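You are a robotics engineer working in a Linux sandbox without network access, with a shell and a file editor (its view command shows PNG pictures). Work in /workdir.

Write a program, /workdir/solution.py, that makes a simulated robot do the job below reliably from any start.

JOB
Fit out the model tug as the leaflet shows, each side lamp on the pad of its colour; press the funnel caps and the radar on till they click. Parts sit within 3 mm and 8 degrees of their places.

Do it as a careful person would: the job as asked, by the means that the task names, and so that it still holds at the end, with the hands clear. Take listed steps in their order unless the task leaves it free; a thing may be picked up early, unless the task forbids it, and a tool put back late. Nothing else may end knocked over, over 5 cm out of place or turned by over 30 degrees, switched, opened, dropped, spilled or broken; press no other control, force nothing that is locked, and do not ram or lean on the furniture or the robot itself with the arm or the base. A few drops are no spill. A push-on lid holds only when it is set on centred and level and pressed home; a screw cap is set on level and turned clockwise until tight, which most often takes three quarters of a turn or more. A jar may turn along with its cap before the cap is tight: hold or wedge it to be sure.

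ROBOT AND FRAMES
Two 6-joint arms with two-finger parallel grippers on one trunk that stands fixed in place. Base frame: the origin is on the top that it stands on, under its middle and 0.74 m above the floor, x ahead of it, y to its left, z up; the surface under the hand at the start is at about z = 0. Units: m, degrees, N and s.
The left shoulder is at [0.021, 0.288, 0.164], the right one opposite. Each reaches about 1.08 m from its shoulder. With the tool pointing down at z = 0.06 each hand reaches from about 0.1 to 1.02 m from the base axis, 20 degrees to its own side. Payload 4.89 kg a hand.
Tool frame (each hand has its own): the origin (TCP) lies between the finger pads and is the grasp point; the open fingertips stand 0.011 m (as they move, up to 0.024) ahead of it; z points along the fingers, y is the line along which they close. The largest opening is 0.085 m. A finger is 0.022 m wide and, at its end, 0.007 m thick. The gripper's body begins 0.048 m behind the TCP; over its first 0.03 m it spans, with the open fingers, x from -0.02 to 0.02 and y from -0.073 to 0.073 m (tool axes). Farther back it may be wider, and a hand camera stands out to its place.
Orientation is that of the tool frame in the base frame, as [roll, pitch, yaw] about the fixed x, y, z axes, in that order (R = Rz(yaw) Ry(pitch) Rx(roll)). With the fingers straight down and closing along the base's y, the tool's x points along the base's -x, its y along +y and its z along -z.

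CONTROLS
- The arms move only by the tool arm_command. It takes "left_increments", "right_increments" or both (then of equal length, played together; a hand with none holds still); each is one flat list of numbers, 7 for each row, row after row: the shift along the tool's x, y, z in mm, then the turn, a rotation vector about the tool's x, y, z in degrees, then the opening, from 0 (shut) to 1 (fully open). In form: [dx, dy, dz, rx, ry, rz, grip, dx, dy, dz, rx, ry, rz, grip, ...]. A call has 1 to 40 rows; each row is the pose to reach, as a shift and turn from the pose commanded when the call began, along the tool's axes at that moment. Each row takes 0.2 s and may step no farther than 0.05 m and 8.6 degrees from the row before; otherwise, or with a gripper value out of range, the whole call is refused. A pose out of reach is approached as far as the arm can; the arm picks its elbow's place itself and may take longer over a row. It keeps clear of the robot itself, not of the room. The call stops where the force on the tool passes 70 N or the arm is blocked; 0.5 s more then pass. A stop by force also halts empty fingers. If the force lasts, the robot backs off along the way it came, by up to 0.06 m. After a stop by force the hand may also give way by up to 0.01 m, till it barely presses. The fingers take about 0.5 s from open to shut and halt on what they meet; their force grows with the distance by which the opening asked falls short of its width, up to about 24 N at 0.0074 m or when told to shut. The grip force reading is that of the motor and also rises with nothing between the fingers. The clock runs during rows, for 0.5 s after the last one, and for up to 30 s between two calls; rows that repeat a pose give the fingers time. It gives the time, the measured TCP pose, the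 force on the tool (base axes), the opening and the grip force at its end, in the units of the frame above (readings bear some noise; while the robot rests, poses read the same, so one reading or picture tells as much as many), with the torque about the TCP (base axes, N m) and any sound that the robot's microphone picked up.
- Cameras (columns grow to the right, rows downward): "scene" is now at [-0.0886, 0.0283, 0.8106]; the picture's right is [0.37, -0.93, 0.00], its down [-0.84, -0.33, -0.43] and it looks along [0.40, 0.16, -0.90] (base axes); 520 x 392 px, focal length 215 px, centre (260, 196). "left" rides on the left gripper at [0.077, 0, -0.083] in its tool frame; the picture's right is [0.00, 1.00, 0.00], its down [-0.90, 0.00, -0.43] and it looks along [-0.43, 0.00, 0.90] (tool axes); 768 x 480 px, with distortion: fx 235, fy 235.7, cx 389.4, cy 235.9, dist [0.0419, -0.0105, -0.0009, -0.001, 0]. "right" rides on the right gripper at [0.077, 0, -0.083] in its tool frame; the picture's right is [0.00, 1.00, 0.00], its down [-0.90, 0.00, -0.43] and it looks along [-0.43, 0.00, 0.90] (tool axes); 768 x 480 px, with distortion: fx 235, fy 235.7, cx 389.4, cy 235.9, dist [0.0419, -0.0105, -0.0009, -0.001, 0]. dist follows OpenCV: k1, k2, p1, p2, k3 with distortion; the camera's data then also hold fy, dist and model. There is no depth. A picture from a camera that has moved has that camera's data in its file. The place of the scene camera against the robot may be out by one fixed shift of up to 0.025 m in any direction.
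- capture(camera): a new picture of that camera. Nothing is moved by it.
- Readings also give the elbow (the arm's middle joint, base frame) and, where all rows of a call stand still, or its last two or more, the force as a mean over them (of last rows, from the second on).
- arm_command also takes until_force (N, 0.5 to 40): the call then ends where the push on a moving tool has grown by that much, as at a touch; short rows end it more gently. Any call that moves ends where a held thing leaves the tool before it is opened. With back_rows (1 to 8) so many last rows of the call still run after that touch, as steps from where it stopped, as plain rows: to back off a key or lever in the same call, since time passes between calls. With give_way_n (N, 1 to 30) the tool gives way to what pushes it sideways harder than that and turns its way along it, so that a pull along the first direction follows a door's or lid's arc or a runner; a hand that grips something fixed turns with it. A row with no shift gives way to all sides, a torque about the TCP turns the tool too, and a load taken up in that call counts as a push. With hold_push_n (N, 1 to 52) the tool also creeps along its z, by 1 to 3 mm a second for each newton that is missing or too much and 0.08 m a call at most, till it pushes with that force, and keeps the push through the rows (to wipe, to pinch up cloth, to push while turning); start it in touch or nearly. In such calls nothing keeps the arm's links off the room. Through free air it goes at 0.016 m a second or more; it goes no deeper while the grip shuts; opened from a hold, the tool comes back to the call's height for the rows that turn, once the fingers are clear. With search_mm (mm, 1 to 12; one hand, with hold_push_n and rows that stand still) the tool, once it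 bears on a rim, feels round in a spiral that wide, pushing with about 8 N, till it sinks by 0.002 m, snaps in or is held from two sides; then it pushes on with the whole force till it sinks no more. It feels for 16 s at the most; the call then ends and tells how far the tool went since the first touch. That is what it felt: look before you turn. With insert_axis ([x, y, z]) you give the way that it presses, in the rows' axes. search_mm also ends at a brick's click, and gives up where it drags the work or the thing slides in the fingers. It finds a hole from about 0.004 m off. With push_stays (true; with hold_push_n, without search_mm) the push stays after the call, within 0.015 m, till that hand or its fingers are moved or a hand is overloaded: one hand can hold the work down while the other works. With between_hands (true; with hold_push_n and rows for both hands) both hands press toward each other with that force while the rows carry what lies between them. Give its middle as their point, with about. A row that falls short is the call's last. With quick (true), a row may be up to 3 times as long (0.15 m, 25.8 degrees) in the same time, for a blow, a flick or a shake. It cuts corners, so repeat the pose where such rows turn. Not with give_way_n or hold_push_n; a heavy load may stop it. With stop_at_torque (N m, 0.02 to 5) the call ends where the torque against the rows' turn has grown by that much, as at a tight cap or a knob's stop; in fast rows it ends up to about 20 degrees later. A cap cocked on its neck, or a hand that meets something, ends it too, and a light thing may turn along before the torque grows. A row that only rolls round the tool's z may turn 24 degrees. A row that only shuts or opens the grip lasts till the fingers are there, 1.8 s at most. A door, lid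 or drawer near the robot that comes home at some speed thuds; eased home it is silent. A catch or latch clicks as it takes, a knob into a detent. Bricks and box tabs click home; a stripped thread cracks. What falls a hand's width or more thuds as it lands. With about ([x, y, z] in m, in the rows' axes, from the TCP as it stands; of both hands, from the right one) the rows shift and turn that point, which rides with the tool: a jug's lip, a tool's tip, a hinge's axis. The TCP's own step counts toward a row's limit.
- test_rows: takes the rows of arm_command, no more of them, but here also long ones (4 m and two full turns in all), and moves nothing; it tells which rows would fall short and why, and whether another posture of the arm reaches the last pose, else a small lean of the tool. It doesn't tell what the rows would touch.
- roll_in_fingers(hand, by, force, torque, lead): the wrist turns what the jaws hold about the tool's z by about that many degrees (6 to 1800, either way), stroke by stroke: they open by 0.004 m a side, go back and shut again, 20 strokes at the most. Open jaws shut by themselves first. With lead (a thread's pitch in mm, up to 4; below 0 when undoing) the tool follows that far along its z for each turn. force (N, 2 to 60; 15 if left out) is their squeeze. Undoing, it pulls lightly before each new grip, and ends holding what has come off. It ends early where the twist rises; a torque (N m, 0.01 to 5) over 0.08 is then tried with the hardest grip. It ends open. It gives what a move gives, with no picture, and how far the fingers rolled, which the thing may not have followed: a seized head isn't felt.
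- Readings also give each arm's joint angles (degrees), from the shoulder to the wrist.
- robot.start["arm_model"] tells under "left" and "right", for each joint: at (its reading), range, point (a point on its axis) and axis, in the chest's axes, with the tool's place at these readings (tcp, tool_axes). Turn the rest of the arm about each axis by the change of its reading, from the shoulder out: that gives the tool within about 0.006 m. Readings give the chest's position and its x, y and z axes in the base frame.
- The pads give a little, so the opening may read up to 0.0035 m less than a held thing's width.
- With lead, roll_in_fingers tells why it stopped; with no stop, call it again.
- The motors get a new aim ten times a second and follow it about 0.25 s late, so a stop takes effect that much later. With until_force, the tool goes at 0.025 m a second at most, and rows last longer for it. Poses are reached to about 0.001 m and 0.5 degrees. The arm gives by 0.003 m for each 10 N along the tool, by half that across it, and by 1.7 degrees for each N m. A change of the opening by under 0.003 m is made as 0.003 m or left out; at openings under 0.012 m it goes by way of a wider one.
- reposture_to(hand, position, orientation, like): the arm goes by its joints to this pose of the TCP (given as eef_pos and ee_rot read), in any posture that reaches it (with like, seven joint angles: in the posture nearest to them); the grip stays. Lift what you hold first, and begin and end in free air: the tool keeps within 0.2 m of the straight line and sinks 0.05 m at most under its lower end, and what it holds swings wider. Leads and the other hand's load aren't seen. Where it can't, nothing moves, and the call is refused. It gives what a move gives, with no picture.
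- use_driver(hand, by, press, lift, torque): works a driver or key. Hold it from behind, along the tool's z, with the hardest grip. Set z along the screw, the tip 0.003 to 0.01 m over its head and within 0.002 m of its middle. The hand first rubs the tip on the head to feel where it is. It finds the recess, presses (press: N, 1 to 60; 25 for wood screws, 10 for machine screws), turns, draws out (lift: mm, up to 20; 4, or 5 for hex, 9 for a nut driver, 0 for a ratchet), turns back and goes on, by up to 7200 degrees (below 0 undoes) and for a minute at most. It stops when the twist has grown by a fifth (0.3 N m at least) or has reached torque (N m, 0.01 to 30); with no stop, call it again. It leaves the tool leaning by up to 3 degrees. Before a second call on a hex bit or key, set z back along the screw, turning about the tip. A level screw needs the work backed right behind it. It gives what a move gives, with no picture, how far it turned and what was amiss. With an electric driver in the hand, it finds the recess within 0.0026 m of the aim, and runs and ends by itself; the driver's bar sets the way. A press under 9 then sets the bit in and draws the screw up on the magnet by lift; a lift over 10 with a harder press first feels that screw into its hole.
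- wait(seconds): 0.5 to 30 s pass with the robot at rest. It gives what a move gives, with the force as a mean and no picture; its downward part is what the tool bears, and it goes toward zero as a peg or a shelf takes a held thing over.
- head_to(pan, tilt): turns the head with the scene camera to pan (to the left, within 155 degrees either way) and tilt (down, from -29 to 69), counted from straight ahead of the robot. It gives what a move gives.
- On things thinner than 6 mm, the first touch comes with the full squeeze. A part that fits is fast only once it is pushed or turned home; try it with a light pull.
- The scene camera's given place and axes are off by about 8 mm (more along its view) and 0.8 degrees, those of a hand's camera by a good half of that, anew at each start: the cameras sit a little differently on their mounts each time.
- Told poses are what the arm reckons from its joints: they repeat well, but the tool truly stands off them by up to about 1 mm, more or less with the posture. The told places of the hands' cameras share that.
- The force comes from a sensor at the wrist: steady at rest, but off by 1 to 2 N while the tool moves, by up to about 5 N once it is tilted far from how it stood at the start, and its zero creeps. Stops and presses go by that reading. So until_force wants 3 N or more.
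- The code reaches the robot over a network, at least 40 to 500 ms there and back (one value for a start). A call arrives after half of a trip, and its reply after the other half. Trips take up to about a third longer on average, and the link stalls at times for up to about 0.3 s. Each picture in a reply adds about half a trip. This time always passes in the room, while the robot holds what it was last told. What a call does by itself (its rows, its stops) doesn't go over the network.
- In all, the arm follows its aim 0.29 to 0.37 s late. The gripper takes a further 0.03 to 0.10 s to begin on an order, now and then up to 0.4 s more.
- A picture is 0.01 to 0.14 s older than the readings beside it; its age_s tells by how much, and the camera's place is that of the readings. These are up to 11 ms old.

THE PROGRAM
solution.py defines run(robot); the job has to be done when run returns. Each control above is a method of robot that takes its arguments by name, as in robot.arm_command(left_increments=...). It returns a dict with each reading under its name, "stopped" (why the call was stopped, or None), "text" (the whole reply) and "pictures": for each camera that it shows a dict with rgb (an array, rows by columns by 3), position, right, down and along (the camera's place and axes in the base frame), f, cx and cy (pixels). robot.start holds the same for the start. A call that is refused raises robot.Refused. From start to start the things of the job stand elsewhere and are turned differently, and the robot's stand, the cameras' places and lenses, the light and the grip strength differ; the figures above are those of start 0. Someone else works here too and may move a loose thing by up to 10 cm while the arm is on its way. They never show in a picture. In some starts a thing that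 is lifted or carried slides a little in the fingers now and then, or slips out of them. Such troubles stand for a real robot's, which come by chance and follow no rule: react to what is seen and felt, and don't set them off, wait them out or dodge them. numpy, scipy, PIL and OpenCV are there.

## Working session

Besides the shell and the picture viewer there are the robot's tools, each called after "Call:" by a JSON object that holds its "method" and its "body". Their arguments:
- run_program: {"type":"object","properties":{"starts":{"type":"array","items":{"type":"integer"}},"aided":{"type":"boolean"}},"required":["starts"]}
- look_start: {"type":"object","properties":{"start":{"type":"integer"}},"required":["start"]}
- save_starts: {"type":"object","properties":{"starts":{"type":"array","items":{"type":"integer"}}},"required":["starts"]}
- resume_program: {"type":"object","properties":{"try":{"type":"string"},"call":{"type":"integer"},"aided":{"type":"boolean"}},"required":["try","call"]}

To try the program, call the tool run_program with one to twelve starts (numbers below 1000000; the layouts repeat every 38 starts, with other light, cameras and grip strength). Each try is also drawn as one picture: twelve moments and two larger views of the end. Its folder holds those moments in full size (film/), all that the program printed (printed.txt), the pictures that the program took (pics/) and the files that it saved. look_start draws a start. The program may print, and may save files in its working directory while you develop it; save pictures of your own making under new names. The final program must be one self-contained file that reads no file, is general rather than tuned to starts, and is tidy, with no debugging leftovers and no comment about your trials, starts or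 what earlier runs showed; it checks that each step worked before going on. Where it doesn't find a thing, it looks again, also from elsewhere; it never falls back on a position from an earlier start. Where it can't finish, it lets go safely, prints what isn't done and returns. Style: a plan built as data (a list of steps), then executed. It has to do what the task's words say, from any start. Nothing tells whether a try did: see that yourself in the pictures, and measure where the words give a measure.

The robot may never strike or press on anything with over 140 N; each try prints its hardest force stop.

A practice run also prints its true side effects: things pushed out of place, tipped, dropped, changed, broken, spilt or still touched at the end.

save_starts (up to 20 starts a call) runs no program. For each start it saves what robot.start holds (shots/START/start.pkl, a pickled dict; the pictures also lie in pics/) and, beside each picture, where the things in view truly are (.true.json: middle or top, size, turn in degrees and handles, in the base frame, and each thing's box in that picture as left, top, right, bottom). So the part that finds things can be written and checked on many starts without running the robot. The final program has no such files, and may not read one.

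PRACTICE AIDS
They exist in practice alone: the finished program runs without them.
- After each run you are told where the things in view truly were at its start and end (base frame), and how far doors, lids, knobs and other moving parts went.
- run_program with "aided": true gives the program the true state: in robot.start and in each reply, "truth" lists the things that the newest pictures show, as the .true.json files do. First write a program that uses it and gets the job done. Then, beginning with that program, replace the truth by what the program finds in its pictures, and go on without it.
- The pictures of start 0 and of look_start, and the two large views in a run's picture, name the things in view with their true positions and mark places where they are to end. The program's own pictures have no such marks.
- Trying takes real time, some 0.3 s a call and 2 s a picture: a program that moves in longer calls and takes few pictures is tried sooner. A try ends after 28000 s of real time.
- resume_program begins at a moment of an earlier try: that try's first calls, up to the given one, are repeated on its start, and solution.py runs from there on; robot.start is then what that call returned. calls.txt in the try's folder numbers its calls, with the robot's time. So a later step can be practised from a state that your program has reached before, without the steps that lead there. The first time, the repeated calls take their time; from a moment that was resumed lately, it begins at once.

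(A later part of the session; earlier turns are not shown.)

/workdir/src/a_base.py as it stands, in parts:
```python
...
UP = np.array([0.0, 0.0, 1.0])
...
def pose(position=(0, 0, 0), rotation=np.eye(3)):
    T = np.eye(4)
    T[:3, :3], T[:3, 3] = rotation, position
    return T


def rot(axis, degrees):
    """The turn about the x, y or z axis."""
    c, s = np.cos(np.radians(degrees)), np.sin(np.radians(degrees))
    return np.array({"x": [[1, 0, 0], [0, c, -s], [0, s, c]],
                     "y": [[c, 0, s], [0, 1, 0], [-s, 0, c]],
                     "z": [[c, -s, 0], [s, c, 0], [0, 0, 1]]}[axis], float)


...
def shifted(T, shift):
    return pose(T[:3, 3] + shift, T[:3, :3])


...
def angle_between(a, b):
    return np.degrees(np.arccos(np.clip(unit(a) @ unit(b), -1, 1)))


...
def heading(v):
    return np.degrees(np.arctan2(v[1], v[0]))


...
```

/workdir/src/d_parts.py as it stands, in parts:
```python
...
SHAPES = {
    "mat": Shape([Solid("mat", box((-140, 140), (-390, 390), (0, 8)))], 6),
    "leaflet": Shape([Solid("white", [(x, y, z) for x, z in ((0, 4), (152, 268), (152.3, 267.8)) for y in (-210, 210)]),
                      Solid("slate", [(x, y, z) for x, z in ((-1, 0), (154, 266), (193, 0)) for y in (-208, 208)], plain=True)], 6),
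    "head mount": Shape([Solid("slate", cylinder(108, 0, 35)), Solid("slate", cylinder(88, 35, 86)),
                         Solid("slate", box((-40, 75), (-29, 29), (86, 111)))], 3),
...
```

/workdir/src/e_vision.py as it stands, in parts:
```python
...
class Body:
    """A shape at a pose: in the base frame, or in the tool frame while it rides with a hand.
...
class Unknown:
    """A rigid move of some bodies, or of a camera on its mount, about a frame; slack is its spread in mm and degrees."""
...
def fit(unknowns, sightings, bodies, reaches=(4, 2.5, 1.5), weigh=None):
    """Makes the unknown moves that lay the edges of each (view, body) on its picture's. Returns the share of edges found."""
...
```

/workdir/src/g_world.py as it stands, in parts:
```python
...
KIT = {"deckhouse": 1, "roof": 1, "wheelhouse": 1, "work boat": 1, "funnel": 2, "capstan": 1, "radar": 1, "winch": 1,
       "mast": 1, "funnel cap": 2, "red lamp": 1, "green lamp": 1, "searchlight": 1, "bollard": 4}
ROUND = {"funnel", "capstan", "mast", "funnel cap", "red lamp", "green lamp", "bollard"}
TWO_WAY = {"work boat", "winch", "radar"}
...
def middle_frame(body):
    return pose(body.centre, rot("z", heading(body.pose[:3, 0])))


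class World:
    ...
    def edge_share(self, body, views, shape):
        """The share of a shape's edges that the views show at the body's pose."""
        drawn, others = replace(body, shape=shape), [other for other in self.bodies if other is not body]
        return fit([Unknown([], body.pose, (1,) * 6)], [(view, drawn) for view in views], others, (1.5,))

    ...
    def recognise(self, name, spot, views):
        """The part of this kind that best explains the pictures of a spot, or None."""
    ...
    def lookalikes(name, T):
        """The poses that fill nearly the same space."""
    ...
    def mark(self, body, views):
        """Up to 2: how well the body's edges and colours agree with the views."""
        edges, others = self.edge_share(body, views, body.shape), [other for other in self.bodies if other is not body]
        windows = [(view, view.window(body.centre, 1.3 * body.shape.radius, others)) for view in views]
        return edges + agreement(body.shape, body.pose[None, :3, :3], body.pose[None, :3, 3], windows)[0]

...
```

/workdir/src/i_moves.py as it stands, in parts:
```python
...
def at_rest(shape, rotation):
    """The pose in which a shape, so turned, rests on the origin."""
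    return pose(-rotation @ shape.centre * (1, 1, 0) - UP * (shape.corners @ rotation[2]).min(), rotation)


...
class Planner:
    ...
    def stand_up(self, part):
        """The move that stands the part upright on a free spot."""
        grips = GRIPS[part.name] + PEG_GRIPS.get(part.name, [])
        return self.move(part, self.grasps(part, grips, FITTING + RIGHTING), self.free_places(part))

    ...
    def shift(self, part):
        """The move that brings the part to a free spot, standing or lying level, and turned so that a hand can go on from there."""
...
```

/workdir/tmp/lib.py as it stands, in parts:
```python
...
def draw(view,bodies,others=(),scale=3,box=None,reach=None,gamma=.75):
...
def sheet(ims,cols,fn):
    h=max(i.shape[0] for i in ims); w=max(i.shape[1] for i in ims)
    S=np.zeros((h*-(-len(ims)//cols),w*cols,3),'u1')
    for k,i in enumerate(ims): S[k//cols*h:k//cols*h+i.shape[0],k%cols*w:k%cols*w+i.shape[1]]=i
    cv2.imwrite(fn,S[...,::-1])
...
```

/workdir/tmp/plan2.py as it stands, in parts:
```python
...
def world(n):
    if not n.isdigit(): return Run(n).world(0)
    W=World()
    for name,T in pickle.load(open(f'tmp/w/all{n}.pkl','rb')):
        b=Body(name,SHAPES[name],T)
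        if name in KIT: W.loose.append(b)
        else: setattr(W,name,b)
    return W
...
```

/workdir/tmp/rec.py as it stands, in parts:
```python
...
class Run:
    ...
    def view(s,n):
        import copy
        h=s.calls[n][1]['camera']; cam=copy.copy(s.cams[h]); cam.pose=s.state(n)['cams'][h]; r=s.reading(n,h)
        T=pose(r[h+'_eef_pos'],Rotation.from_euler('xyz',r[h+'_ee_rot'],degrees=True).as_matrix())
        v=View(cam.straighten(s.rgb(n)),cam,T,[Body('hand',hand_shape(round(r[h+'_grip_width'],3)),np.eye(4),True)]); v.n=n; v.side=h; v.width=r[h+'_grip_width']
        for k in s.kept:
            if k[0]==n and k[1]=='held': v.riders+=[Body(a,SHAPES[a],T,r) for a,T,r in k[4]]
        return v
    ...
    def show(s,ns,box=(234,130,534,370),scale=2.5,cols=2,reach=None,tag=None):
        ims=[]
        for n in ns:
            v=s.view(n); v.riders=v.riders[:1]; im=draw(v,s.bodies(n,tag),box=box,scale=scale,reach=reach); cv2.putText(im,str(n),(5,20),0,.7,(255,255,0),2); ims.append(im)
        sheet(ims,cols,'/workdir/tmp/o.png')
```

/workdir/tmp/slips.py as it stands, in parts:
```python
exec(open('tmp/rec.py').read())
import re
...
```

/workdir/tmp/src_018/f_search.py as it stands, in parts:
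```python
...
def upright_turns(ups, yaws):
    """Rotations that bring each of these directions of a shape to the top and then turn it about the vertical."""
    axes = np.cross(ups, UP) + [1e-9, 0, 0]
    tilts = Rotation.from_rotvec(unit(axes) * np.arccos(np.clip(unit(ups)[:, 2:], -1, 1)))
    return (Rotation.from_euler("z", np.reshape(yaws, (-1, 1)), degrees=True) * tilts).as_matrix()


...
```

```bash
cd /workdir && export OMP_NUM_THREADS=1 && cat > tmp/rests.py <<'E'
__name__='x'
exec(open('tmp/plan2.py').read())
W0=world('020_start132'); 
for name in sys.argv[1:] or KIT:
    sh=SHAPES[name]; ups=[]
    for u in sh.rests:
        key=(round(angle_between(u,UP)/6),0 if name in ROUND else round(abs(heading(u))/25) if name not in TWO_WAY else round(min(abs(heading(u)),180-abs(heading(u)))/25))
        if key not in [k for k,_ in ups]: ups.append((key,u))
    out=''
    for key,u in ups[1:]:
        res=[]
        for yaw in(0,60,180):
            W=copy.copy(W0); Rm=upright_turns(u[None],[0])[0]; Rm=rot('z',yaw+180-heading(Rm[:,2]))@Rm
            b=Body(name,sh,shifted(at_rest(sh,Rm),(.38,-.2,.008))); W.loose=[b]; P=Planner(W,None,[]); seq=''
            for k in range(3):
                P=Planner(W,None,[]); m=P.stand_up(b)
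                if m: seq+=f'{m.cost:.1f}'; break
                m=P.shift(b)
                if not m: seq+='NONE'; break
                seq+='s'; b.pose=m.goal
            res.append(seq)
        out+=f" [{angle_between(u,UP):.0f},{heading(u):.0f}: {' '.join(res)}]"
    print(name,out,flush=True)
E
(timeout 560 python3 tmp/rests.py deckhouse roof wheelhouse "work boat" winch > tmp/p1.txt 2>&1 & timeout 560 python3 tmp/rests.py funnel capstan radar mast "funnel cap" "red lamp" searchlight bollard > tmp/p2.txt 2>&1; wait); cat tmp/p1.txt tmp/p2.txt
```

```text
deckhouse  [90,180: 2.0 2.3 3.0] [90,-90: 7.0 7.4 7.7] [180,-180: NONE NONE NONE] [0,-180: 0.3 0.3 0.3] [90,-0: 2.0 2.3 3.0]
roof  [90,180: 2.5 2.8 7.3] [90,-132: 7.0 7.3 7.5] [90,-90: 3.0 3.3 7.5] [180,0: s3.0 s3.0 s3.1] [0,-180: 0.3 0.3 0.3] [90,-0: 2.5 2.8 7.5]
wheelhouse  [90,180: 1.9 2.2 2.3] [90,-135: 6.6 7.0 7.2] [90,-90: 2.4 2.7 2.8] [159,-90: s2.5 s2.5 s2.6] [180,0: s2.5 s2.5 s2.5] [142,0: s1.9 s1.9 s2.1] [90,0: 1.9 2.2 2.3]
funnel  [90,-172: 2.2 2.5 2.6] [180,180: s2.3 s2.3 s2.3]
capstan  [84,-172: 2.2 2.4 2.5]
radar  [90,-172: 2.6 2.8 3.1] [121,180: s2.6 s2.6 s2.6] [180,-180: s3.0 s3.0 ss3.0]
```

```bash
cd /workdir && export OMP_NUM_THREADS=1 && cat > tmp/t.py <<'E'
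exec(open('tmp/rec.py').read())
R=Run('020_start135'); W=R.world(205); ns=[n for n in range(200,210) if R.calls[n][0]=='capture']; V=[R.view(n) for n in ns]
d=[b for b in W.loose if b.name=='deckhouse'][0]; W.loose.remove(d); ims=[]
for T in (d.pose,*W.lookalikes('deckhouse',d.pose)):
    b=Body('deckhouse',d.shape,T); e=fit([Unknown([b],middle_frame(b),(2,2,1.5,8,8,8))],[(v,b) for v in V],W.bodies,(3,2,1.5))
    print(heading(b.pose[:3,0]),e,W.mark(b,V),W.edge_share(b,V,b.shape),W.edge_share(b,V,b.shape.pegs)); ims+=[draw(v,[b],scale=400,gamma=.6) for v in V]
for k in range(3):
    b=W.recognise('deckhouse',d.centre,V); print(heading(b.pose[:3,0]),b.mark)
sheet(ims,3,'tmp/o.png')
E
python3 tmp/t.py
```

```text
101.65661421256183 0.3716468268531475 1.2305567758326927 0.3759529488330283 0.2382341860617772
-78.32588526574642 0.3142448470006619 1.1451849876620068 0.31983810055034295 0.004210820557378516
-78.33851248938664 1.1365486433811145
101.5516985416865 1.2012126148347906
101.65213362366244 1.22671611083807
```

View /workdir/tmp/o.png

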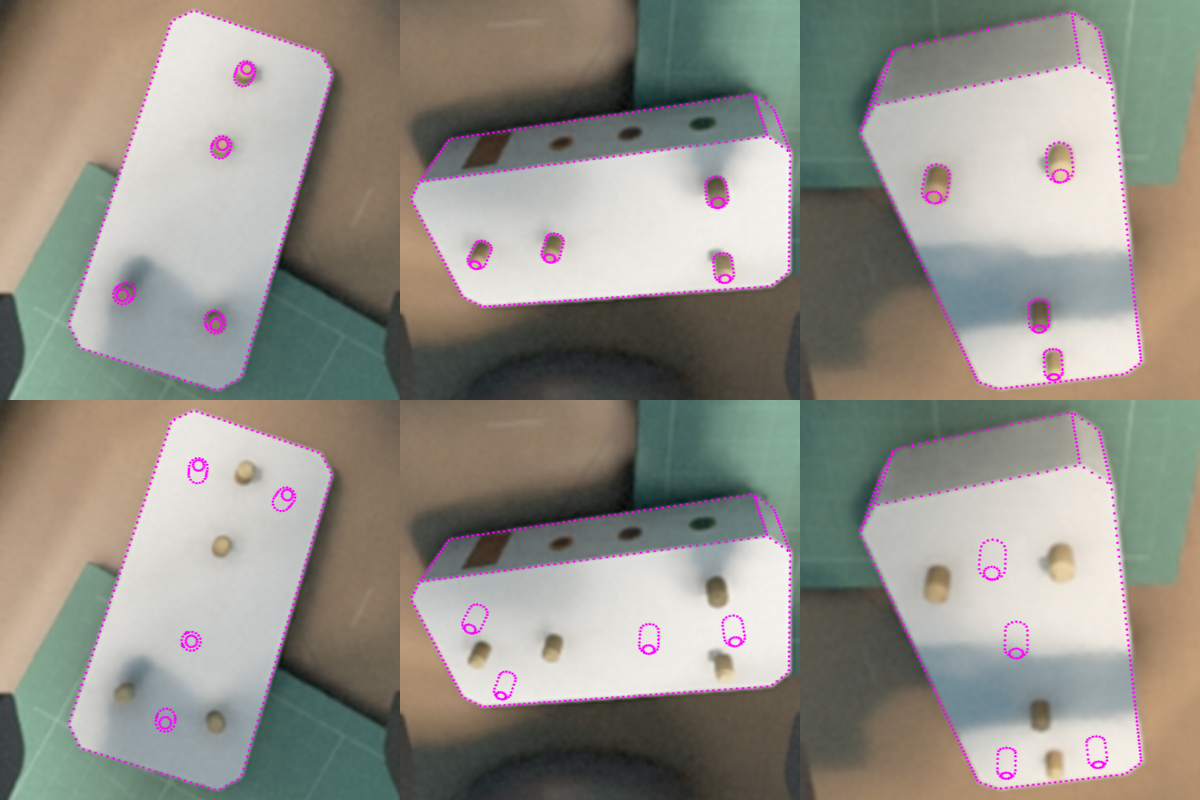

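```bash
cd /workdir; wc -l src/*.py; cat src/l_job.py
```

```text
   104 src/a_base.py
    60 src/b_kin.py
    50 src/c_paints.py
   135 src/c_shapes.py
    33 src/d_hand.py
    76 src/d_parts.py
   216 src/e_vision.py
    92 src/f_search.py
   312 src/g_world.py
   140 src/h_space.py
   258 src/i_moves.py
    30 src/j_plan.py
    80 src/k_hand.py
   403 src/l_job.py
    54 src/z_dev.py
  2043 total


# ---------------------------------------------------------------- doing the job

# Where the left hand's camera stands to survey the table, with the tool's yaw and lean; the right hand mirrors it.
SURVEY = [((0.17, 0.10, 0.27), 0, 10), ((0.28, 0.13, 0.25), 0, -5), ((0.41, 0.10, 0.26), 0, 15), ((0.41, 0.33, 0.26), 0, 10),
          ((0.30, 0.36, 0.26), 0, 25), ((0.33, 0.30, 0.26), -80, 10), ((0.30, 0.08, 0.25), -90, 10), ((0.34, 0.27, 0.25), 70, 10),
          ((0.24, 0.16, 0.25), 70, 5)]
ROUNDS, MOVES_PER_STEP, FAILURES_PER_STEP = 3, 16, 2


class Job:
    def __init__(self, robot):
        self.hands = {name: Hand(robot, name) for name in SIDES}
        self.world, self.hand, self.refused = World(), None, []
        self.done = {}  # for each step that is done, its part
        self.way_out = None  # the pose to which the working hand withdraws while it is down among the things

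    # Moving about: one hand works while the other is parked.

    def travel(self, goal, opening=WIDEST):
        hand = self.hand
        if not hand.held and opening < hand.opening:
            hand.set_opening(opening)
        hand.opening = hand.opening if hand.held else opening
        path = Space(self.world, hand.side).route(hand.aim, goal, max(hand.opening, hand.width), hand.held)
        if path is None:
            raise Obstructed("there is no clear way")
        hand.play(path)

    def withdraw(self):
        if self.way_out is not None:
            goal, self.way_out = self.way_out, None
            self.hand.line(goal, 0.012)

    def use(self, name):
        """Parks the hand that is at work, unless it is the named one, which then takes over."""
        if self.hand and self.hand.name != name:
            self.travel(forward(PARK_JOINTS, self.hand.side))
        self.hand = self.hands.get(name)
        return self.hand

    # Looking.

    def look_from(self, name, T):
        """A list with the picture from this tool pose; an empty one if the hand can't get there."""
        try:
            self.use(name)
            self.travel(T)
        except Obstructed:
            return []
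        return [self.hand.look()]

    def prepare(self):
        """Parks both hands, surveys the table and calibrates the cameras on what they saw."""
        world, hands, overview = self.world, [self.hands["right"], self.hands["left"]], []
        for hand in hands:
            hand.line(shifted(hand.aim, UP * (0.45 - hand.aim[2, 3])))
        for change in ((0, 0, 0, 0, 0, 0), (-15, 0, 25, 25, 0, -15), (-15, 10, 25, 35, 0, -45)):
            for hand in hands:
                hand.play(sweep(hand.aim, forward(PARK_JOINTS + change, hand.side), hand.side))
                overview.append(hand.look())
                if any(change):
                    hand.play(sweep(hand.aim, forward(PARK_JOINTS, hand.side), hand.side))
            if world.find_room(overview):
                break
        else:
            raise Trouble("the mat, the leaflet or the hull is not to be seen")
        views = self.survey(0)
        pads = [aim_at_pads([view for view in views if view.camera is hand.camera], hand.width) for hand in hands]
        world.find_room(overview + views[::2])
        world.calibrate(views, pads)
        world.find_parts(views, aboard=False)
        world.calibrate(views, pads)
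        dev.surveyed(self)  #dev

    def survey(self, scatter):
        """Pictures of the whole table, from places scattered by so much round the usual ones."""
        views = []
        for hand in sorted(self.hands.values(), key=lambda hand: hand is not self.hand):
            space = Space(self.world, hand.side)
            for position, yaw, lean in SURVEY:
                T = tool_down(position + RANDOM.uniform(-scatter, scatter, 3), yaw + 1000 * RANDOM.uniform(-scatter, scatter), lean)
                T = mirrored(T @ pose(-hand.camera.pose[:3, 3] * (1, hand.side, 1)), hand.side)
                choices = (shifted(T, (0, -inward * hand.side, lift)) for inward in (0, 0.04, 0.08, 0.12) for lift in (0, 0.03, 0.06, 0.1))
                T = next((T for T in choices if space.hand_gap(T, WIDEST) >= FAR and space.arm_gap(T) > -0.005), None)
                views += [] if T is None else self.look_from(hand.name, T)
        return views

    def views_of(self, subject, count, reaches=(0.17, 0.2, 0.24, 0.3)):
        """Close pictures of a body from differing directions."""
        spaces, views, offers = {name: Space(self.world, side) for name, side in SIDES.items()}, [], []
        others, skin = [body for body in self.world.bodies if body is not subject], subject.shape.probes[0][:40, :3]
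        for hand, yaw, lean in itertools.product(self.hands.values(), ANY[::2], (-12, 5, 25, 45)):
            for reach in reaches:
                T = tool_down(subject.centre, yaw, lean) @ pose(-apply(hand.camera.pose, (0, 0, reach)))
                view = View(None, hand.camera, T, [])
                if spaces[hand.name].arm_gap(T) > 0.005 and spaces[hand.name].hand_gap(T, WIDEST) >= FAR:
                    covered = view.hidden(apply(view.seen(subject), skin), others).mean()
                    offers.append((hand, view, 8 * reach + 0.5 * (lean > 30) + 4 * covered))
                    break

        def cost(offer):
            hand, view, base = offer
            alike = sum(2 * np.exp(-angle_between(view.pose[:3, 2], other.pose[:3, 2]) / 25) for other in views)
            return base + alike + (twist(hand.tool, view.tool) / 300 if hand is self.hand else 0.8) + abs(joints_for(view.tool, hand.side)[5]) / 500

        for _ in range(2 * count):
            if offers and len(views) < count:
                offers.sort(key=cost)
                hand, view, _ = offers.pop(0)
                views += self.look_from(hand.name, view.tool)
        return views

    def inspect(self, part):
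        """Finds out anew, from close by, whether and how a loose part lies at its place or near it."""
        world = self.world
        views = self.views_of(part, 3)
        world.loose.remove(part)
        found = world.recognise(part.name, part.centre, views)
        dev.log("inspect", part.name, *([found.mark, dev.change(part.pose, found.pose), tilt(found.pose)] if found else []))  #dev
        if found and found.mark > max(0.5, 0.6 * part.mark):
            found.views, found.sure = views, True
            world.loose.append(found)
        else:
            world.find_parts(views, [part.name], max(0.55, 0.6 * part.mark))

    def search_table(self, name):
        """Finds all loose parts anew, for the sake of one of this kind."""
        views = self.survey(0.03)
        self.world.loose = []
        self.find_hull(views, self.world.hull.centre)
        self.world.find_parts(views)
        dev.surveyed(self)  #dev
        if not any(part.name == name for part in self.world.loose):
            raise Failure(f"no {name} is to be seen")

    def find_hull(self, views, focus):
        """Brings the hull's pose up to date. Returns whether it was about where it was thought to be."""
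        world = self.world
        if views and world.track_hull(views, focus):
            return True
        self.withdraw()
        views = [self.hand.look()] if self.hand.held else self.views_of(world.hull, 3, (0.37, 0.43))
        if not (views and world.find_hull(views)):
            raise Trouble("the hull is not to be found")
        return False

    # Handling.

    def pick(self, move):
        world, hand, part = self.world, self.use(move.hand), move.part
        self.travel(shifted(part.pose @ move.tool, move.way), move.opening)
        for _ in range(3):
            before, part.sure = part.pose, False
            if not world.confirm(part, hand.look()):
                raise Obstructed(f"the {part.name} does not show where it was")
            if distance(before @ move.tool, part.pose @ move.tool) < 0.0015 and twist(before, part.pose) < 3:
                break
            hand.line(shifted(part.pose @ move.tool, move.way))
        grasp, back = part.pose @ move.tool, unit(move.way)
        self.way_out = shifted(grasp, move.way)
        if hand.feel(shifted(grasp, 0.004 * back), 6, 0.005) or hand.feel(grasp, 6, 0.002):
            if distance(hand.tool, grasp) > 0.003:
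                raise Obstructed(f"the fingers met something on the way to the {part.name}")
        dev.log("at grasp", dev.change(grasp, hand.tool), hand.force)  #dev
        hand.set_opening(0)
        dev.log("width", hand.width * 1000, move.width * 1000, hand.force)  #dev
        if not -0.004 < hand.width - move.width < 0.003:
            raise (Trouble if hand.width < 0.002 else Obstructed)(f"the fingers did not close on the {part.name} as they should")
        world.loose.remove(part)
        error = inverse(hand.tool) @ grasp
        settled = pose(error[:3, 3] * (1, 0, 1), from_rotvec(rotvec(error[:3, :3]) * (0, 1, 0)))
        hand.held = replace(part, pose=settled @ inverse(move.tool), rides=True, views=[])
        world.settle_held(hand.held, hand.look())
        self.withdraw()

    def look_at_held(self):
        """A picture from the working hand, by which the part's pose in the fingers is brought up to date."""
        view = self.hand.look()
        if self.hand.width < 0.002:
            raise Trouble("the part slipped out of the fingers")
        self.world.track_held(self.hand.held, view)
        return view

    def let_go(self):
        """Opens the fingers just enough and lifts the hand away. Returns the part as it was left."""
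        hand = self.hand
        part, hand.held = replace(hand.held, pose=hand.tool @ hand.held.pose, rides=False), None
        hand.set_opening(hand.width + LET_GO)
        self.way_out = shifted(hand.aim, UP * standoff(part, part.pose))
        return part

    def put_down(self, goal):
        hand, held = self.hand, self.hand.held
        self.travel(shifted(goal @ inverse(held.pose), UP * standoff(held, goal)))
        self.look_at_held()
        rest, self.way_out = goal @ inverse(held.pose), hand.aim
        if not hand.feel(shifted(rest, UP * 0.006), 4, 0.005):
            hand.feel(shifted(rest, -UP * 0.004), 3)
        part = self.let_go()
        part.sure, part.can_wait = tilt(goal) < 45, True
        self.world.loose.append(part)
        self.withdraw()

    def fit_on(self, place):
        """Sets the held part on its pegs and lets go of it; place is its pose there in the hull's frame. Returns the part."""
        world, hand, held = self.world, self.hand, self.hand.held

        def above(height):
            return world.hull.pose @ place @ pose(UP * height) @ inverse(held.pose)

        def offset():
            return (inverse(world.hull.pose @ place) @ hand.tool @ held.pose)[:3, 3]

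        def move_by(x, y, z):
            return shifted(hand.aim, (world.hull.pose @ place)[:3, :3] @ (x, y, z))

        def sight():
            if not self.find_hull([self.look_at_held()], apply(world.hull.pose, place[:3, 3])):
                raise Trouble("the hull has moved")

        self.travel(shifted(above(0), UP * standoff(held, place)))
        sight()
        self.way_out = shifted(above(0), UP * standoff(held, place))
        hand.line(above(PEG_HEIGHT + 0.008), 0.012)
        for attempt in range(3):
            sight()
            hand.line(above(PEG_HEIGHT + 0.003))
            dev.log("lined up", offset() * 1000)  #dev
            if np.linalg.norm(offset()[:2]) > 0.0004:
                hand.line(move_by(*-0.6 * offset()[:2], -MM))
            hand.clicked = False
            hand.feel(move_by(0, 0, -offset()[2] - 0.007), 8)
            dev.log("lowered", offset() * 1000)  #dev
            if attempt and offset()[2] > 0.005:
                hand.send([hand.aim] * 2, hold_push_n=10, search_mm=2 + attempt, insert_axis=(-above(0)[:3, :3].T @ world.hull.pose[:3, 2]).tolist())
                dev.log("searched", offset() * 1000, dev.text()[1:])  #dev
            if offset()[2] < 0.005:
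                break
            hand.line(move_by(0, 0, PEG_HEIGHT + 0.005 - offset()[2]))
        else:
            raise Failure(f"the {held.name} does not go onto its peg")
        if offset()[2] > 0.0015:
            hand.feel(move_by(0, 0, -offset()[2] - 0.006), 13)
            dev.log("pushed", offset() * 1000)  #dev
        part = self.let_go()
        part.clicked = hand.clicked
        return part

    def check(self, part, views):
        """Makes sure by eye, with a closer look if these views leave doubt, that a fitted part sits at its place; if not, it is loose again."""
        world = self.world
        if views and self.find_hull(views, part.centre) and world.sits(part, views):
            return
        views = self.views_of(part, 3)
        self.find_hull(views, part.centre)
        if not views or world.sits(part, views):
            return
        world.fitted.remove(part)
        world.loose.append(part)
        self.done = {step: other for step, other in self.done.items() if other is not part}
        print(f"The {part.name} does not sit as it should.")
        self.inspect(part)

    def press_home(self, part):
        """Presses on a fitted part's top with the shut fingertips till it clicks."""
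        axis, top = part.pose[:3, 2], apply(part.pose, UP * part.shape.corners[:, 2].max())
        name, touching = Planner(self.world, self.hand.name, self.refused).press(part, top)
        hand = self.use(name)
        self.travel(shifted(touching, UP * 0.04), 0)
        self.way_out, hand.clicked = hand.aim, False
        for force in (32, 40, 40):
            hand.line(shifted(touching, 0.004 * axis), 0.012)
            hand.feel(shifted(touching, -0.02 * axis), force)
            dev.log("pressed", force, dev.change(touching, hand.tool), hand.clicked)  #dev
            if hand.clicked:
                break
        part.clicked = hand.clicked
        self.withdraw()

    def recover(self):
        """Brings the working hand clear of things and what it holds back to the mat; a part that has fallen is looked for."""
        world, hand, fallen = self.world, self.hand, None
        if hand.held:
            hand.set_opening(0)
            if hand.width < 0.002:
                fallen = self.let_go()
                fallen.pose, fallen.sure = pose((*fallen.centre[:2], world.ground(True)(fallen.centre))), False
        elif hand.opening == 0 and self.way_out is not None:
            hand.set_opening(hand.width + LET_GO)
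        self.withdraw()
        if hand.held:
            goal = Planner(world, hand.name, self.refused).unload(hand.name, hand.tool, hand.held)
            if goal is None:
                raise Trouble(f"there is no room to set the {hand.held.name} down")
            self.put_down(goal)
        if fallen:
            world.loose.append(fallen)
            self.inspect(fallen)

    # The steps.

    def advance(self, step):
        """Makes the next move toward getting a step's part onto its place."""
        world = self.world
        parts, place = [part for part in world.loose if part.name == step.part], world.place_of(step)
        if not parts:
            return self.search_table(step.part)
        for part in parts:
            if part.sure and world.at(part, world.hull.pose @ place):
                world.loose.remove(part)
                return self.accept(step, part, place)
        planner = Planner(world, self.hand.name, self.refused)
        move = planner.rescue(step.part) or planner.next_move(parts, world.hull.pose @ place)
        dev.log("move", move and move.part.name, move and dev.describe(move))  #dev
        if move is None:
            self.refused.clear()
            doubtful = min(parts, key=lambda part: part.sure)
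            self.inspect(doubtful)
            raise (Failure if doubtful.sure else Trouble)(f"there is no way to take the {step.part}")
        if not move.part.sure:
            return self.inspect(move.part)
        place, aimed_at = inverse(world.hull.pose) @ move.goal, move.part.pose @ move.tool
        try:
            self.pick(move)
            aimed_at = move.goal @ move.tool
            if not move.final:
                return self.put_down(move.goal)
            part = self.fit_on(place)
        except (Obstructed, Failure):
            self.refused.append((move.hand, aimed_at))
            raise
        self.accept(step, part, place)
        self.withdraw()
        self.check(part, [self.hand.look()])

    def accept(self, step, part, place):
        part.pose, self.done[step] = self.world.hull.pose @ place, part
        self.world.fitted.append(part)

    def carry_out(self, step):
        """Returns whether the step's part is in place, and has been pressed if it has to click."""
        failures = 0
        for _ in range(MOVES_PER_STEP):
            try:
                self.recover()
                if step not in self.done:
                    if failures == FAILURES_PER_STEP:
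                        break
                    self.advance(step)
                    continue
                if step.click and not self.done[step].clicked:
                    self.press_home(self.done[step])
                return True
            except Trouble as trouble:
                print(f"{step.part}: {trouble}")
                dev.log("TROUBLE", trouble)  #dev
                failures += isinstance(trouble, Failure)
        return False

    def review(self):
        """Looks the tug over: each part that bears no other must sit at its place, and with it those below."""
        world = self.world
        self.recover()
        for part in world.fitted[::-1]:
            if not any(world.bears(part, other) for other in world.fitted):
                self.check(part, self.views_of(part, 1))

    def undone(self):
        return [step for step in PLAN if step not in self.done or step.click and not self.done[step].clicked]

    def finish(self):
        """Leaves the hands empty and parked."""
        for _ in range(3 if self.hand else 0):
            try:
                self.recover()
                self.use(None)
                return
            except Trouble as trouble:
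                print(f"Clearing the hands: {trouble}")


def run(robot):
    robot = dev.wrap(robot)  #dev
    job = Job(robot)
    try:
        job.prepare()
        dev.checkpoint(job, 0)  #dev
        for _ in range(ROUNDS):
            for step in job.undone():
                if not job.carry_out(step):
                    break
                dev.checkpoint(job, PLAN.index(step) + 1)  #dev
            job.review()
            if not job.undone():
                break
    except Trouble as trouble:
        print(trouble)
    finally:
        job.finish()
        dev.finish(job)  #dev
    print("Not done: " + ", ".join(step.part for step in job.undone()) if job.undone() else "The tug is fitted out.")
```

```bash
cd /workdir; cat src/g_world.py
```

```text
# ---------------------------------------------------------------- what is where

KIT = {"deckhouse": 1, "roof": 1, "wheelhouse": 1, "work boat": 1, "funnel": 2, "capstan": 1, "radar": 1, "winch": 1,
       "mast": 1, "funnel cap": 2, "red lamp": 1, "green lamp": 1, "searchlight": 1, "bollard": 4}
ROUND = {"funnel", "capstan", "mast", "funnel cap", "red lamp", "green lamp", "bollard"}
TWO_WAY = {"work boat", "winch", "radar"}
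ABOARD = 0.06  # a thing whose middle is higher than this lies on the tug


def middle_frame(body):
    return pose(body.centre, rot("z", heading(body.pose[:3, 0])))


class World:
    def __init__(self):
        self.mat = self.leaflet = self.hull = None
        self.mount, self.loose, self.fitted = Body("head mount", SHAPES["head mount"], np.eye(4)), [], []

    @property
    def bodies(self):
        return [body for body in (self.mount, self.leaflet, self.hull, *self.fitted, *self.loose) if body]

    def at_turn_of(self, part):
        """The world as it will be when the last part of this kind is due, with no other part left loose."""
        future, last = copy.copy(self), max(k for k, step in enumerate(PLAN) if step.part == part.name)
        future.loose, future.fitted = [part], [Body(step.part, SHAPES[step.part], self.hull.pose @ step.place) for step in PLAN[:last]]
        return future

    def off_mat(self, points):
        """How far the points lie outside the mat's edge; below 0 inside."""
        offset = np.abs((points[..., :2] - self.mat.pose[:2, 3]) @ self.mat.pose[:2, :2]) - self.mat.shape.corners.max(axis=0)[:2]
        return np.maximum(offset[..., 0], offset[..., 1])

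    def floor(self, points):
        return MAT_HEIGHT * (self.off_mat(points) < 0) if self.mat else 0 * points[..., 0]

    def ground(self, aboard):
        """The floor's height as a function; aboard, that of the tug's upper faces, pegs aside, where they are higher."""
        if not aboard:
            return self.floor
        points = np.vstack([apply(body.pose, body.shape.skin[body.shape.skin[:, 6] != PAINT_INDEX["peg"], :3]) for body in (self.hull, *self.fitted)])
        corner, heights = self.hull.centre[:2] - 0.2, np.zeros((200, 200))

        def cells(points):
            return tuple(np.moveaxis(np.clip((points[..., :2] - corner) / 0.002, 0, 199).astype(int), -1, 0))

        np.maximum.at(heights, cells(points), points[:, 2])
        heights = ndimage.grey_closing(heights, 5)
        return lambda points: np.maximum(self.floor(points), heights[cells(points)])

    def best_views(self, centre, views, count, ignore=None):
        """Of the views that see this place, near ones from differing directions."""
        others, offers, chosen = [body for body in self.bodies if body is not ignore], [], []
        for view in views:
            point = apply(inverse(view.pose), centre + np.array([[0, 0, 0.006], [0, 0, 0.015]]))
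            if point[0, 2] > 0.04 and view.camera.frames(view.camera.project(point), 8).all() and not view.hidden(point, others).any():
                offers.append((view, unit(view.pose[:3, 3] - centre), np.linalg.norm(point[0])))
        while offers and len(chosen) < count:
            offers.sort(key=lambda offer: offer[2] * (1 + sum(np.exp(-angle_between(offer[1], taken[1]) / 20) for taken in chosen)))
            chosen.append(offers.pop(0))
        return [view for view, _, reach in chosen if reach < 2.2 * chosen[0][2]]

    def hinges(self, spot, radius):
        """The axes about which a thing at this spot may be tipped: any on the tug, one at the mat's edge, else none."""
        if spot[2] > ABOARD:
            return np.array([rot("z", yaw)[0] for yaw in range(0, 360, 15)])
        steps = 0.008 * np.eye(3)
        outward = unit(self.off_mat(spot + steps) - self.off_mat(spot - steps))
        return np.cross(UP, outward)[None] * (abs(self.off_mat(spot)) < radius + 0.006)

    def edge_share(self, body, views, shape):
        """The share of a shape's edges that the views show at the body's pose."""
        drawn, others = replace(body, shape=shape), [other for other in self.bodies if other is not body]
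        return fit([Unknown([], body.pose, (1,) * 6)], [(view, drawn) for view in views], others, (1.5,))

    def detail(self, body, views):
        """How well the body's edges and its pegs show; they tell poses apart that fill the same space."""
        return 2 * self.edge_share(body, views, body.shape) + self.edge_share(body, views, body.shape.pegs)

    def recognise(self, name, spot, views):
        """The part of this kind that best explains the pictures of a spot, or None."""
        shape = SHAPES[name]
        views = self.best_views(spot, views, 4)
        if not views:
            return None
        windows = [(view, view.window(spot, 1.4 * shape.radius + 0.006, self.bodies)) for view in views]
        hinges = self.hinges(spot, shape.radius)
        found = search(shape, spot, 0.25 * shape.radius, windows, self.ground(spot[2] > ABOARD), shape.rests, hinges)
        if found[0][0] < 0.2:
            return None

        def refined(T):
            body, tipping = Body(name, shape, T), 8 if hinges.any() else 2
            unknown = Unknown([body], middle_frame(body), (2, 2, 1.5, tipping, tipping, 8))
            edges = fit([unknown], [(view, body) for view in views], self.bodies, (3, 2, 1.5))
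            body.mark = edges + agreement(shape, body.pose[None, :3, :3], body.pose[None, :3, 3], windows)[0] - 0.25 * (tilt(T) > 135)
            return body

        poses = []
        for score, T in found:
            if score > found[0][0] - 0.2 and all(self.differs(name, T, other) for other in poses):
                poses.append(T)
        options = sorted(map(refined, poses), key=lambda body: -body.mark)
        firsts = [body for upright in (True, False) for body in [body for body in options if (tilt(body.pose) < 45) == upright][:1]]
        options = firsts + [refined(T) for body in firsts for T in self.lookalikes(name, body.pose)]
        return max(options, key=lambda body: body.mark + self.detail(body, views))

    @staticmethod
    def lookalikes(name, T):
        """The poses that fill nearly the same space."""
        shape, axis = SHAPES[name], "y" if name in TWO_WAY else "z"
        turns = [] if name in ROUND or name == "radar" else [turn(axis, angle) for angle in ((180,) if name == "deckhouse" else (90, 180, 270))]
        if 60 < tilt(T) < 120 and name not in TWO_WAY:
            flip = pose(rotation=T[:3, :3].T @ rot("z", 180) @ T[:3, :3])
            turns += [flip] + [flip @ other for other in turns]
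        return [T @ pose(shape.centre) @ other @ pose(-shape.centre) for other in turns]

    @staticmethod
    def differs(name, A, B):
        centre, spin = SHAPES[name].centre, angle_between(A[:3, 0], B[:3, 0])
        spin = 0 if name in ROUND else min(spin, 180 - spin) if name in TWO_WAY else spin
        return spin > 20 or angle_between(A[:3, 2], B[:3, 2]) > 15 or np.linalg.norm(apply(A, centre) - apply(B, centre)) > 0.005

    def taken(self, spot):
        """Whether a known body or the robot stands at this spot."""
        near = [body for body in self.bodies if np.linalg.norm(body.centre - spot) < body.shape.radius + 0.01]
        return (np.hypot(spot[0] - BASE_XY[0], abs(spot[1]) - BASE_XY[1]) < 0.075 or
                any(solid.depth(apply(inverse(body.pose), spot[None]))[0] > -0.004 for body in near for solid in body.shape.solids))

    def missing(self):
        names = [body.name for body in self.loose + self.fitted]
        return [name for name, count in KIT.items() for _ in range(count - names.count(name))]

    def find_parts(self, views, names=KIT, lowest=0.45, aboard=True):
        """Adds the missing parts that the views show; sure matches go first, so each spot gets the kind that suits it."""
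        votes, offers = Votes(views, self.ground(aboard), [body for body in self.bodies if body not in self.loose]), []
        spots = {name: votes.spots(SHAPES[name]) for name in names if name in self.missing()}
        for least, tries in ((1.05, 1), (0.85, 4), (0.7, 8), (lowest, 8)):
            for name in (name for name in spots if name in self.missing()):
                free, count = [spot for spot in spots[name] if not self.taken(spot)], tries * self.missing().count(name)
                offers += filter(None, (self.recognise(name, spot, views) for spot in free[:count]))
                spots[name] = free[count:]
            for body in sorted(offers, key=lambda body: -body.mark):
                if body.mark > max(least, lowest) and body.name in self.missing() and not self.taken(body.centre):
                    body.sure = body.mark > 0.7 and body.name in ROUND and self.level_height(body) is not None
                    self.loose.append(body)

    def find_large(self, name, spot, spread, views, yaws, slack):
        """The share of the edges of the mat, the leaflet or the hull that the views show, and that thing."""
        shape = SHAPES[name]
        windows = [(view, view.window(np.array(spot), 1, [])) for view in views]
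        body = Body(name, shape, search(shape, np.array(spot), spread, windows, self.floor, UP[None], yaws=yaws)[0][1])
        unknown, sightings = Unknown([body], middle_frame(body), slack), [(view, body) for view in views]
        length = "xs" if name == "hull" else "ys"
        flips = [np.eye(4), turn("z", 180)] if name == "hull" else [np.eye(4)]
        fit_from([T @ flip for T in grid(**{length: range(-40, 41, 20)}) for flip in flips], unknown, sightings, [], (12, 7, 4))
        return fit_from(grid(**{length: range(-15, 16, 5)}), unknown, sightings, [], (6, 4, 3)), body

    def find_room(self, views):
        """Finds the mat, the leaflet behind it and the hull. Returns whether all three show well."""
        self.mat = None
        mat, self.mat = self.find_large("mat", (0.32, 0, 0), 0.06, views, (-15, 15), (10, 10, 0.02, 0.002, 0.002, 3))
        leaflet, self.leaflet = self.find_large("leaflet", apply(self.mat.pose, (0.27, 0, 0)), 0.03, views, (-15, 15), (10, 10, 0.1, 0.02, 0.3, 3))
        hull, self.hull = self.find_large("hull", self.mat.centre - (0.05, 0, 0), 0.08, views, (-180, 180), (10, 10, 2, 2, 2, 5))
        dev.log('room', mat, leaflet, hull)  #dev
        self.hull.mark = 0.8 * hull
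        return min(mat, leaflet, hull) > 0.07

    def find_hull(self, views):
        """Finds the hull anew, with what is on it, near where it was. Returns whether it shows well there."""
        yaw, bodies = heading(self.hull.pose[:3, 0]), [self.hull, *self.fitted]
        share, found = self.find_large("hull", self.hull.centre, 0.05, views, (yaw - 60, yaw + 60), (10, 10, 2, 2, 2, 5))
        dev.log("FIND HULL", share, dev.change(self.hull.pose, found.pose))  #dev
        if share > 0.5 * self.hull.mark:
            Unknown(bodies, self.hull.pose, (1,) * 6).move_to(found.pose)
        return self.track_hull(views, self.hull.centre)

    def level_height(self, body):
        """The height of the floor if the body can only stand level on it, else None."""
        if tilt(body.pose) > 12 or body.pose[2, 3] > MAT_HEIGHT + 0.004:
            return None
        if self.off_mat(apply(body.pose, body.shape.corners[body.shape.corners[:, 2] < MM])).max() < 0.001:
            return MAT_HEIGHT
        return 0.0 if self.off_mat(apply(body.pose, body.shape.cloud)).min() > 0.001 and body.pose[2, 3] < 0.004 else None

    def unknown(self, body, slack):
        """The moves open to a body; one that stands level is first set level on its floor."""
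        unknown, height = Unknown([body], middle_frame(body), slack), self.level_height(body)
        if height is not None:
            unknown = Unknown([body], body.pose, (*slack[:2], 0.02, 0.02, 0.02, slack[5]))
            unknown.start = pose((*body.pose[:2, 3], height), turn_onto(body.pose[:3, 2], UP) @ body.pose[:3, :3])
            unknown.move_to(unknown.start)
        return unknown

    def calibrate(self, views, pads):
        """Fits the cameras' mounts and the things' poses to each other; pads are sightings of each hand's own pads."""
        cameras = [Unknown([view.camera], view.camera.pose, (3, 3, 3, 0.6, 0.6, 0.6)) for view, _ in pads]
        things = [self.unknown(body, (2, 2, 2, 3, 3, 3)) for body in (self.hull, *self.loose)]
        things.append(Unknown([self.mat], self.mat.pose, (3, 3, 0.02, 0.002, 0.002, 1)))
        sightings = [(view, body) for body in self.loose for view in self.best_views(body.centre, views, 6, body)]
        sightings += [(view, body) for body in (self.mat, self.hull) for view in views]
        fit(cameras + things, sightings + pads, self.bodies, (2, 1.5) if self.loose else (6, 4, 2.5, 1.5),
            lambda body, points: 8 if body.rides else 0.3 if body is self.mat else 1)

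    def mark(self, body, views):
        """Up to 2: how well the body's edges and colours agree with the views."""
        edges, others = self.edge_share(body, views, body.shape), [other for other in self.bodies if other is not body]
        windows = [(view, view.window(body.centre, 1.3 * body.shape.radius, others)) for view in views]
        return edges + agreement(body.shape, body.pose[None, :3, :3], body.pose[None, :3, 3], windows)[0]

    def confirm(self, part, view):
        """Refits a loose part to a new view. Returns whether it is still about where it was."""
        before, views = part.pose, [view] + part.views * (self.level_height(part) is None)
        fit_from(grid((0, -2, 2), (0, -2, 2)), self.unknown(part, (2, 2, 1, 3, 3, 5)), [(v, part) for v in views], self.bodies, (4, 2.5, 1.5))
        mark = self.mark(part, [view])
        dev.log("confirm", mark, part.mark, dev.change(before, part.pose))  #dev
        dev.keep("confirm", view, [part], before)  #dev
        return mark > 0.35 * part.mark

    def settle_held(self, held, view):
        """Refits a part on which the fingers have just closed; it still rests where it lay."""
        unknown = Unknown([held], pose(held.centre), (0.7, 0.3, 0.3, 1, 1.5, 1))
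        share = fit([unknown], [(view, held)], [], (3, 2, 1.5))
        dev.log("settled", share, unknown.moved[:3] * 1000, np.degrees(unknown.moved[3:]))  #dev
        dev.keep("held", view, [held])  #dev

    def track_held(self, held, view):
        """Follows a part in the fingers: either it has stayed as it was, or it has slid down."""
        before, sightings = held.pose, [(view, held)]
        stayed = fit([Unknown([held], pose(held.centre), (0.15, 0.15, 0.15, 0.4, 0.6, 0.4))], sightings, [], (2, 1.5))
        slid = replace(held, pose=before)
        down = turn_onto(UP, unit(-view.tool[2, :3] * (1, 0, 1)))
        slides = [pose(UP * drop * MM, rot("y", pitch)) for drop in range(2, 13, 2) for pitch in (0, -8, 8)]
        sole = View(view.image, view.camera, view.tool, [body for body in view.riders if body is not held])
        share = fit_from(slides, Unknown([slid], pose(slid.centre, down), (0.4, 0.3, 1.5, 1, 3, 1)), [(sole, slid)], [], (3, 2, 1.5))
        if share > 1.4 * stayed + 0.02:
            held.pose = slid.pose
        dev.log("SLID" if held.pose is slid.pose else "held", stayed, share, (slid.centre - apply(before, held.shape.centre)) * 1000, np.degrees(rotvec(slid.pose[:3, :3] @ before[:3, :3].T)))  #dev
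        dev.keep("held", view, [held], before)  #dev

    def track_hull(self, views, focus):
        """Refits the hull with what is on it; edges near the focus count most. Returns whether it is still about where it was."""
        hull, bodies = self.hull, [self.hull, *self.fitted]
        sightings, before = [(view, body) for view in views for body in bodies], self.hull.pose

        def refit():
            return fit([Unknown(bodies, pose(focus, hull.pose[:3, :3]), (2, 2, 1, 0.5, 0.5, 1.5))], sightings, self.bodies, (4, 2.5, 1.5),
                       lambda body, points: 0.2 + 1 / (1 + np.sum((apply(body.pose, points) - focus) ** 2, axis=1) / 0.04 ** 2))

        share = refit()
        if share < 0.7 * hull.mark:
            offsets = [T @ turn("x", roll) for T in grid((0, -6, 6), (0, -5, 5)) for roll in (0, -4, 4)]
            fit_from(offsets, Unknown(bodies, hull.pose, (4, 4, 2, 3, 1.5, 3)), sightings, self.bodies, (6, 4, 2.5))
            dev.log("HULL refit", share)  #dev
            share = refit()
        dev.log("hull", share, dev.change(before, hull.pose))  #dev
        dev.keep("hull", views[0], bodies)  #dev
        if share < 0.45 * hull.mark:
            Unknown(bodies, hull.pose, (1,) * 6).move_to(before)
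            return False
        hull.mark += 0.2 * (share - hull.mark)
        return True

    @staticmethod
    def at(part, seat):
        """Whether the part's pose is that of the seat, as near as the job asks."""
        spin = angle_between(part.pose[:3, 0], seat[:3, 0])
        spin = 0 if part.name in ROUND else min(spin, 180 - spin) if part.name in TWO_WAY else spin
        return distance(seat, part.pose) < 0.0025 and max(spin, angle_between(part.pose[:3, 2], seat[:3, 2])) < 5

    @staticmethod
    def bears(part, other):
        """Whether the other part stands on this one."""
        foot = apply(inverse(part.pose), other.pose[:3, 3] - 0.002 * UP)
        return any(solid.depth(foot[None])[0] > 0 for solid in part.shape.solids)

    def sits(self, part, views):
        """Whether the views show a fitted part at its place, and the right way round."""
        seat, options = part.pose, []
        for T in (seat, *self.lookalikes(part.name, seat)):
            part.pose = T
            fit([Unknown([part], pose(part.centre, T[:3, :3]), (1, 1, 1, 1.5, 1.5, 6))], [(view, part) for view in views], self.bodies)
            mark = self.mark(part, views)
            options.append((mark + self.detail(part, views) + 0.15 * (T is seat), mark, part.pose))
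        _, mark, part.pose = max(options, key=lambda option: option[0])
        dev.log("sits", part.name, mark, part.mark, dev.change(seat, part.pose), np.array([100 * o[0] for o in options[:4] if len(options) > 1]))  #dev
        dev.keep("sits", views[0], [part], seat)  #dev
        good, part.pose = mark > 0.35 * part.mark and self.at(part, seat), seat
        part.views = views if part.name == "roof" else []
        return good

    def place_of(self, step):
        """A step's place in the hull's frame; a lamp goes on the side where the roof shows the pad of its colour."""
        place = step.place
        if step.pad is None:
            return place
        roof = next(body for body in self.fitted if body.name == "roof")
        ring = np.array([(np.cos(a), np.sin(a), 0) for a in np.radians(ANY)]) * 0.0055 + 0.0004 * UP

        def likeness(place):
            total = 0
            for view in roof.views:
                points = apply(view.seen(self.hull) @ place, ring)
                u, v = np.rint(view.camera.project(points[~view.hidden(points, [roof])])).astype(int).T
                red, green, _ = np.log(view.image[v, u] / 16 + 20).T
                total += np.mean(green - red if step.pad == "green" else red - green) if len(u) else 0
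            return total

        dev.log("pads", step.pad, likeness(place), likeness(mirrored(place, -1)))  #dev
        return max(place, mirrored(place, -1), key=likeness)
```

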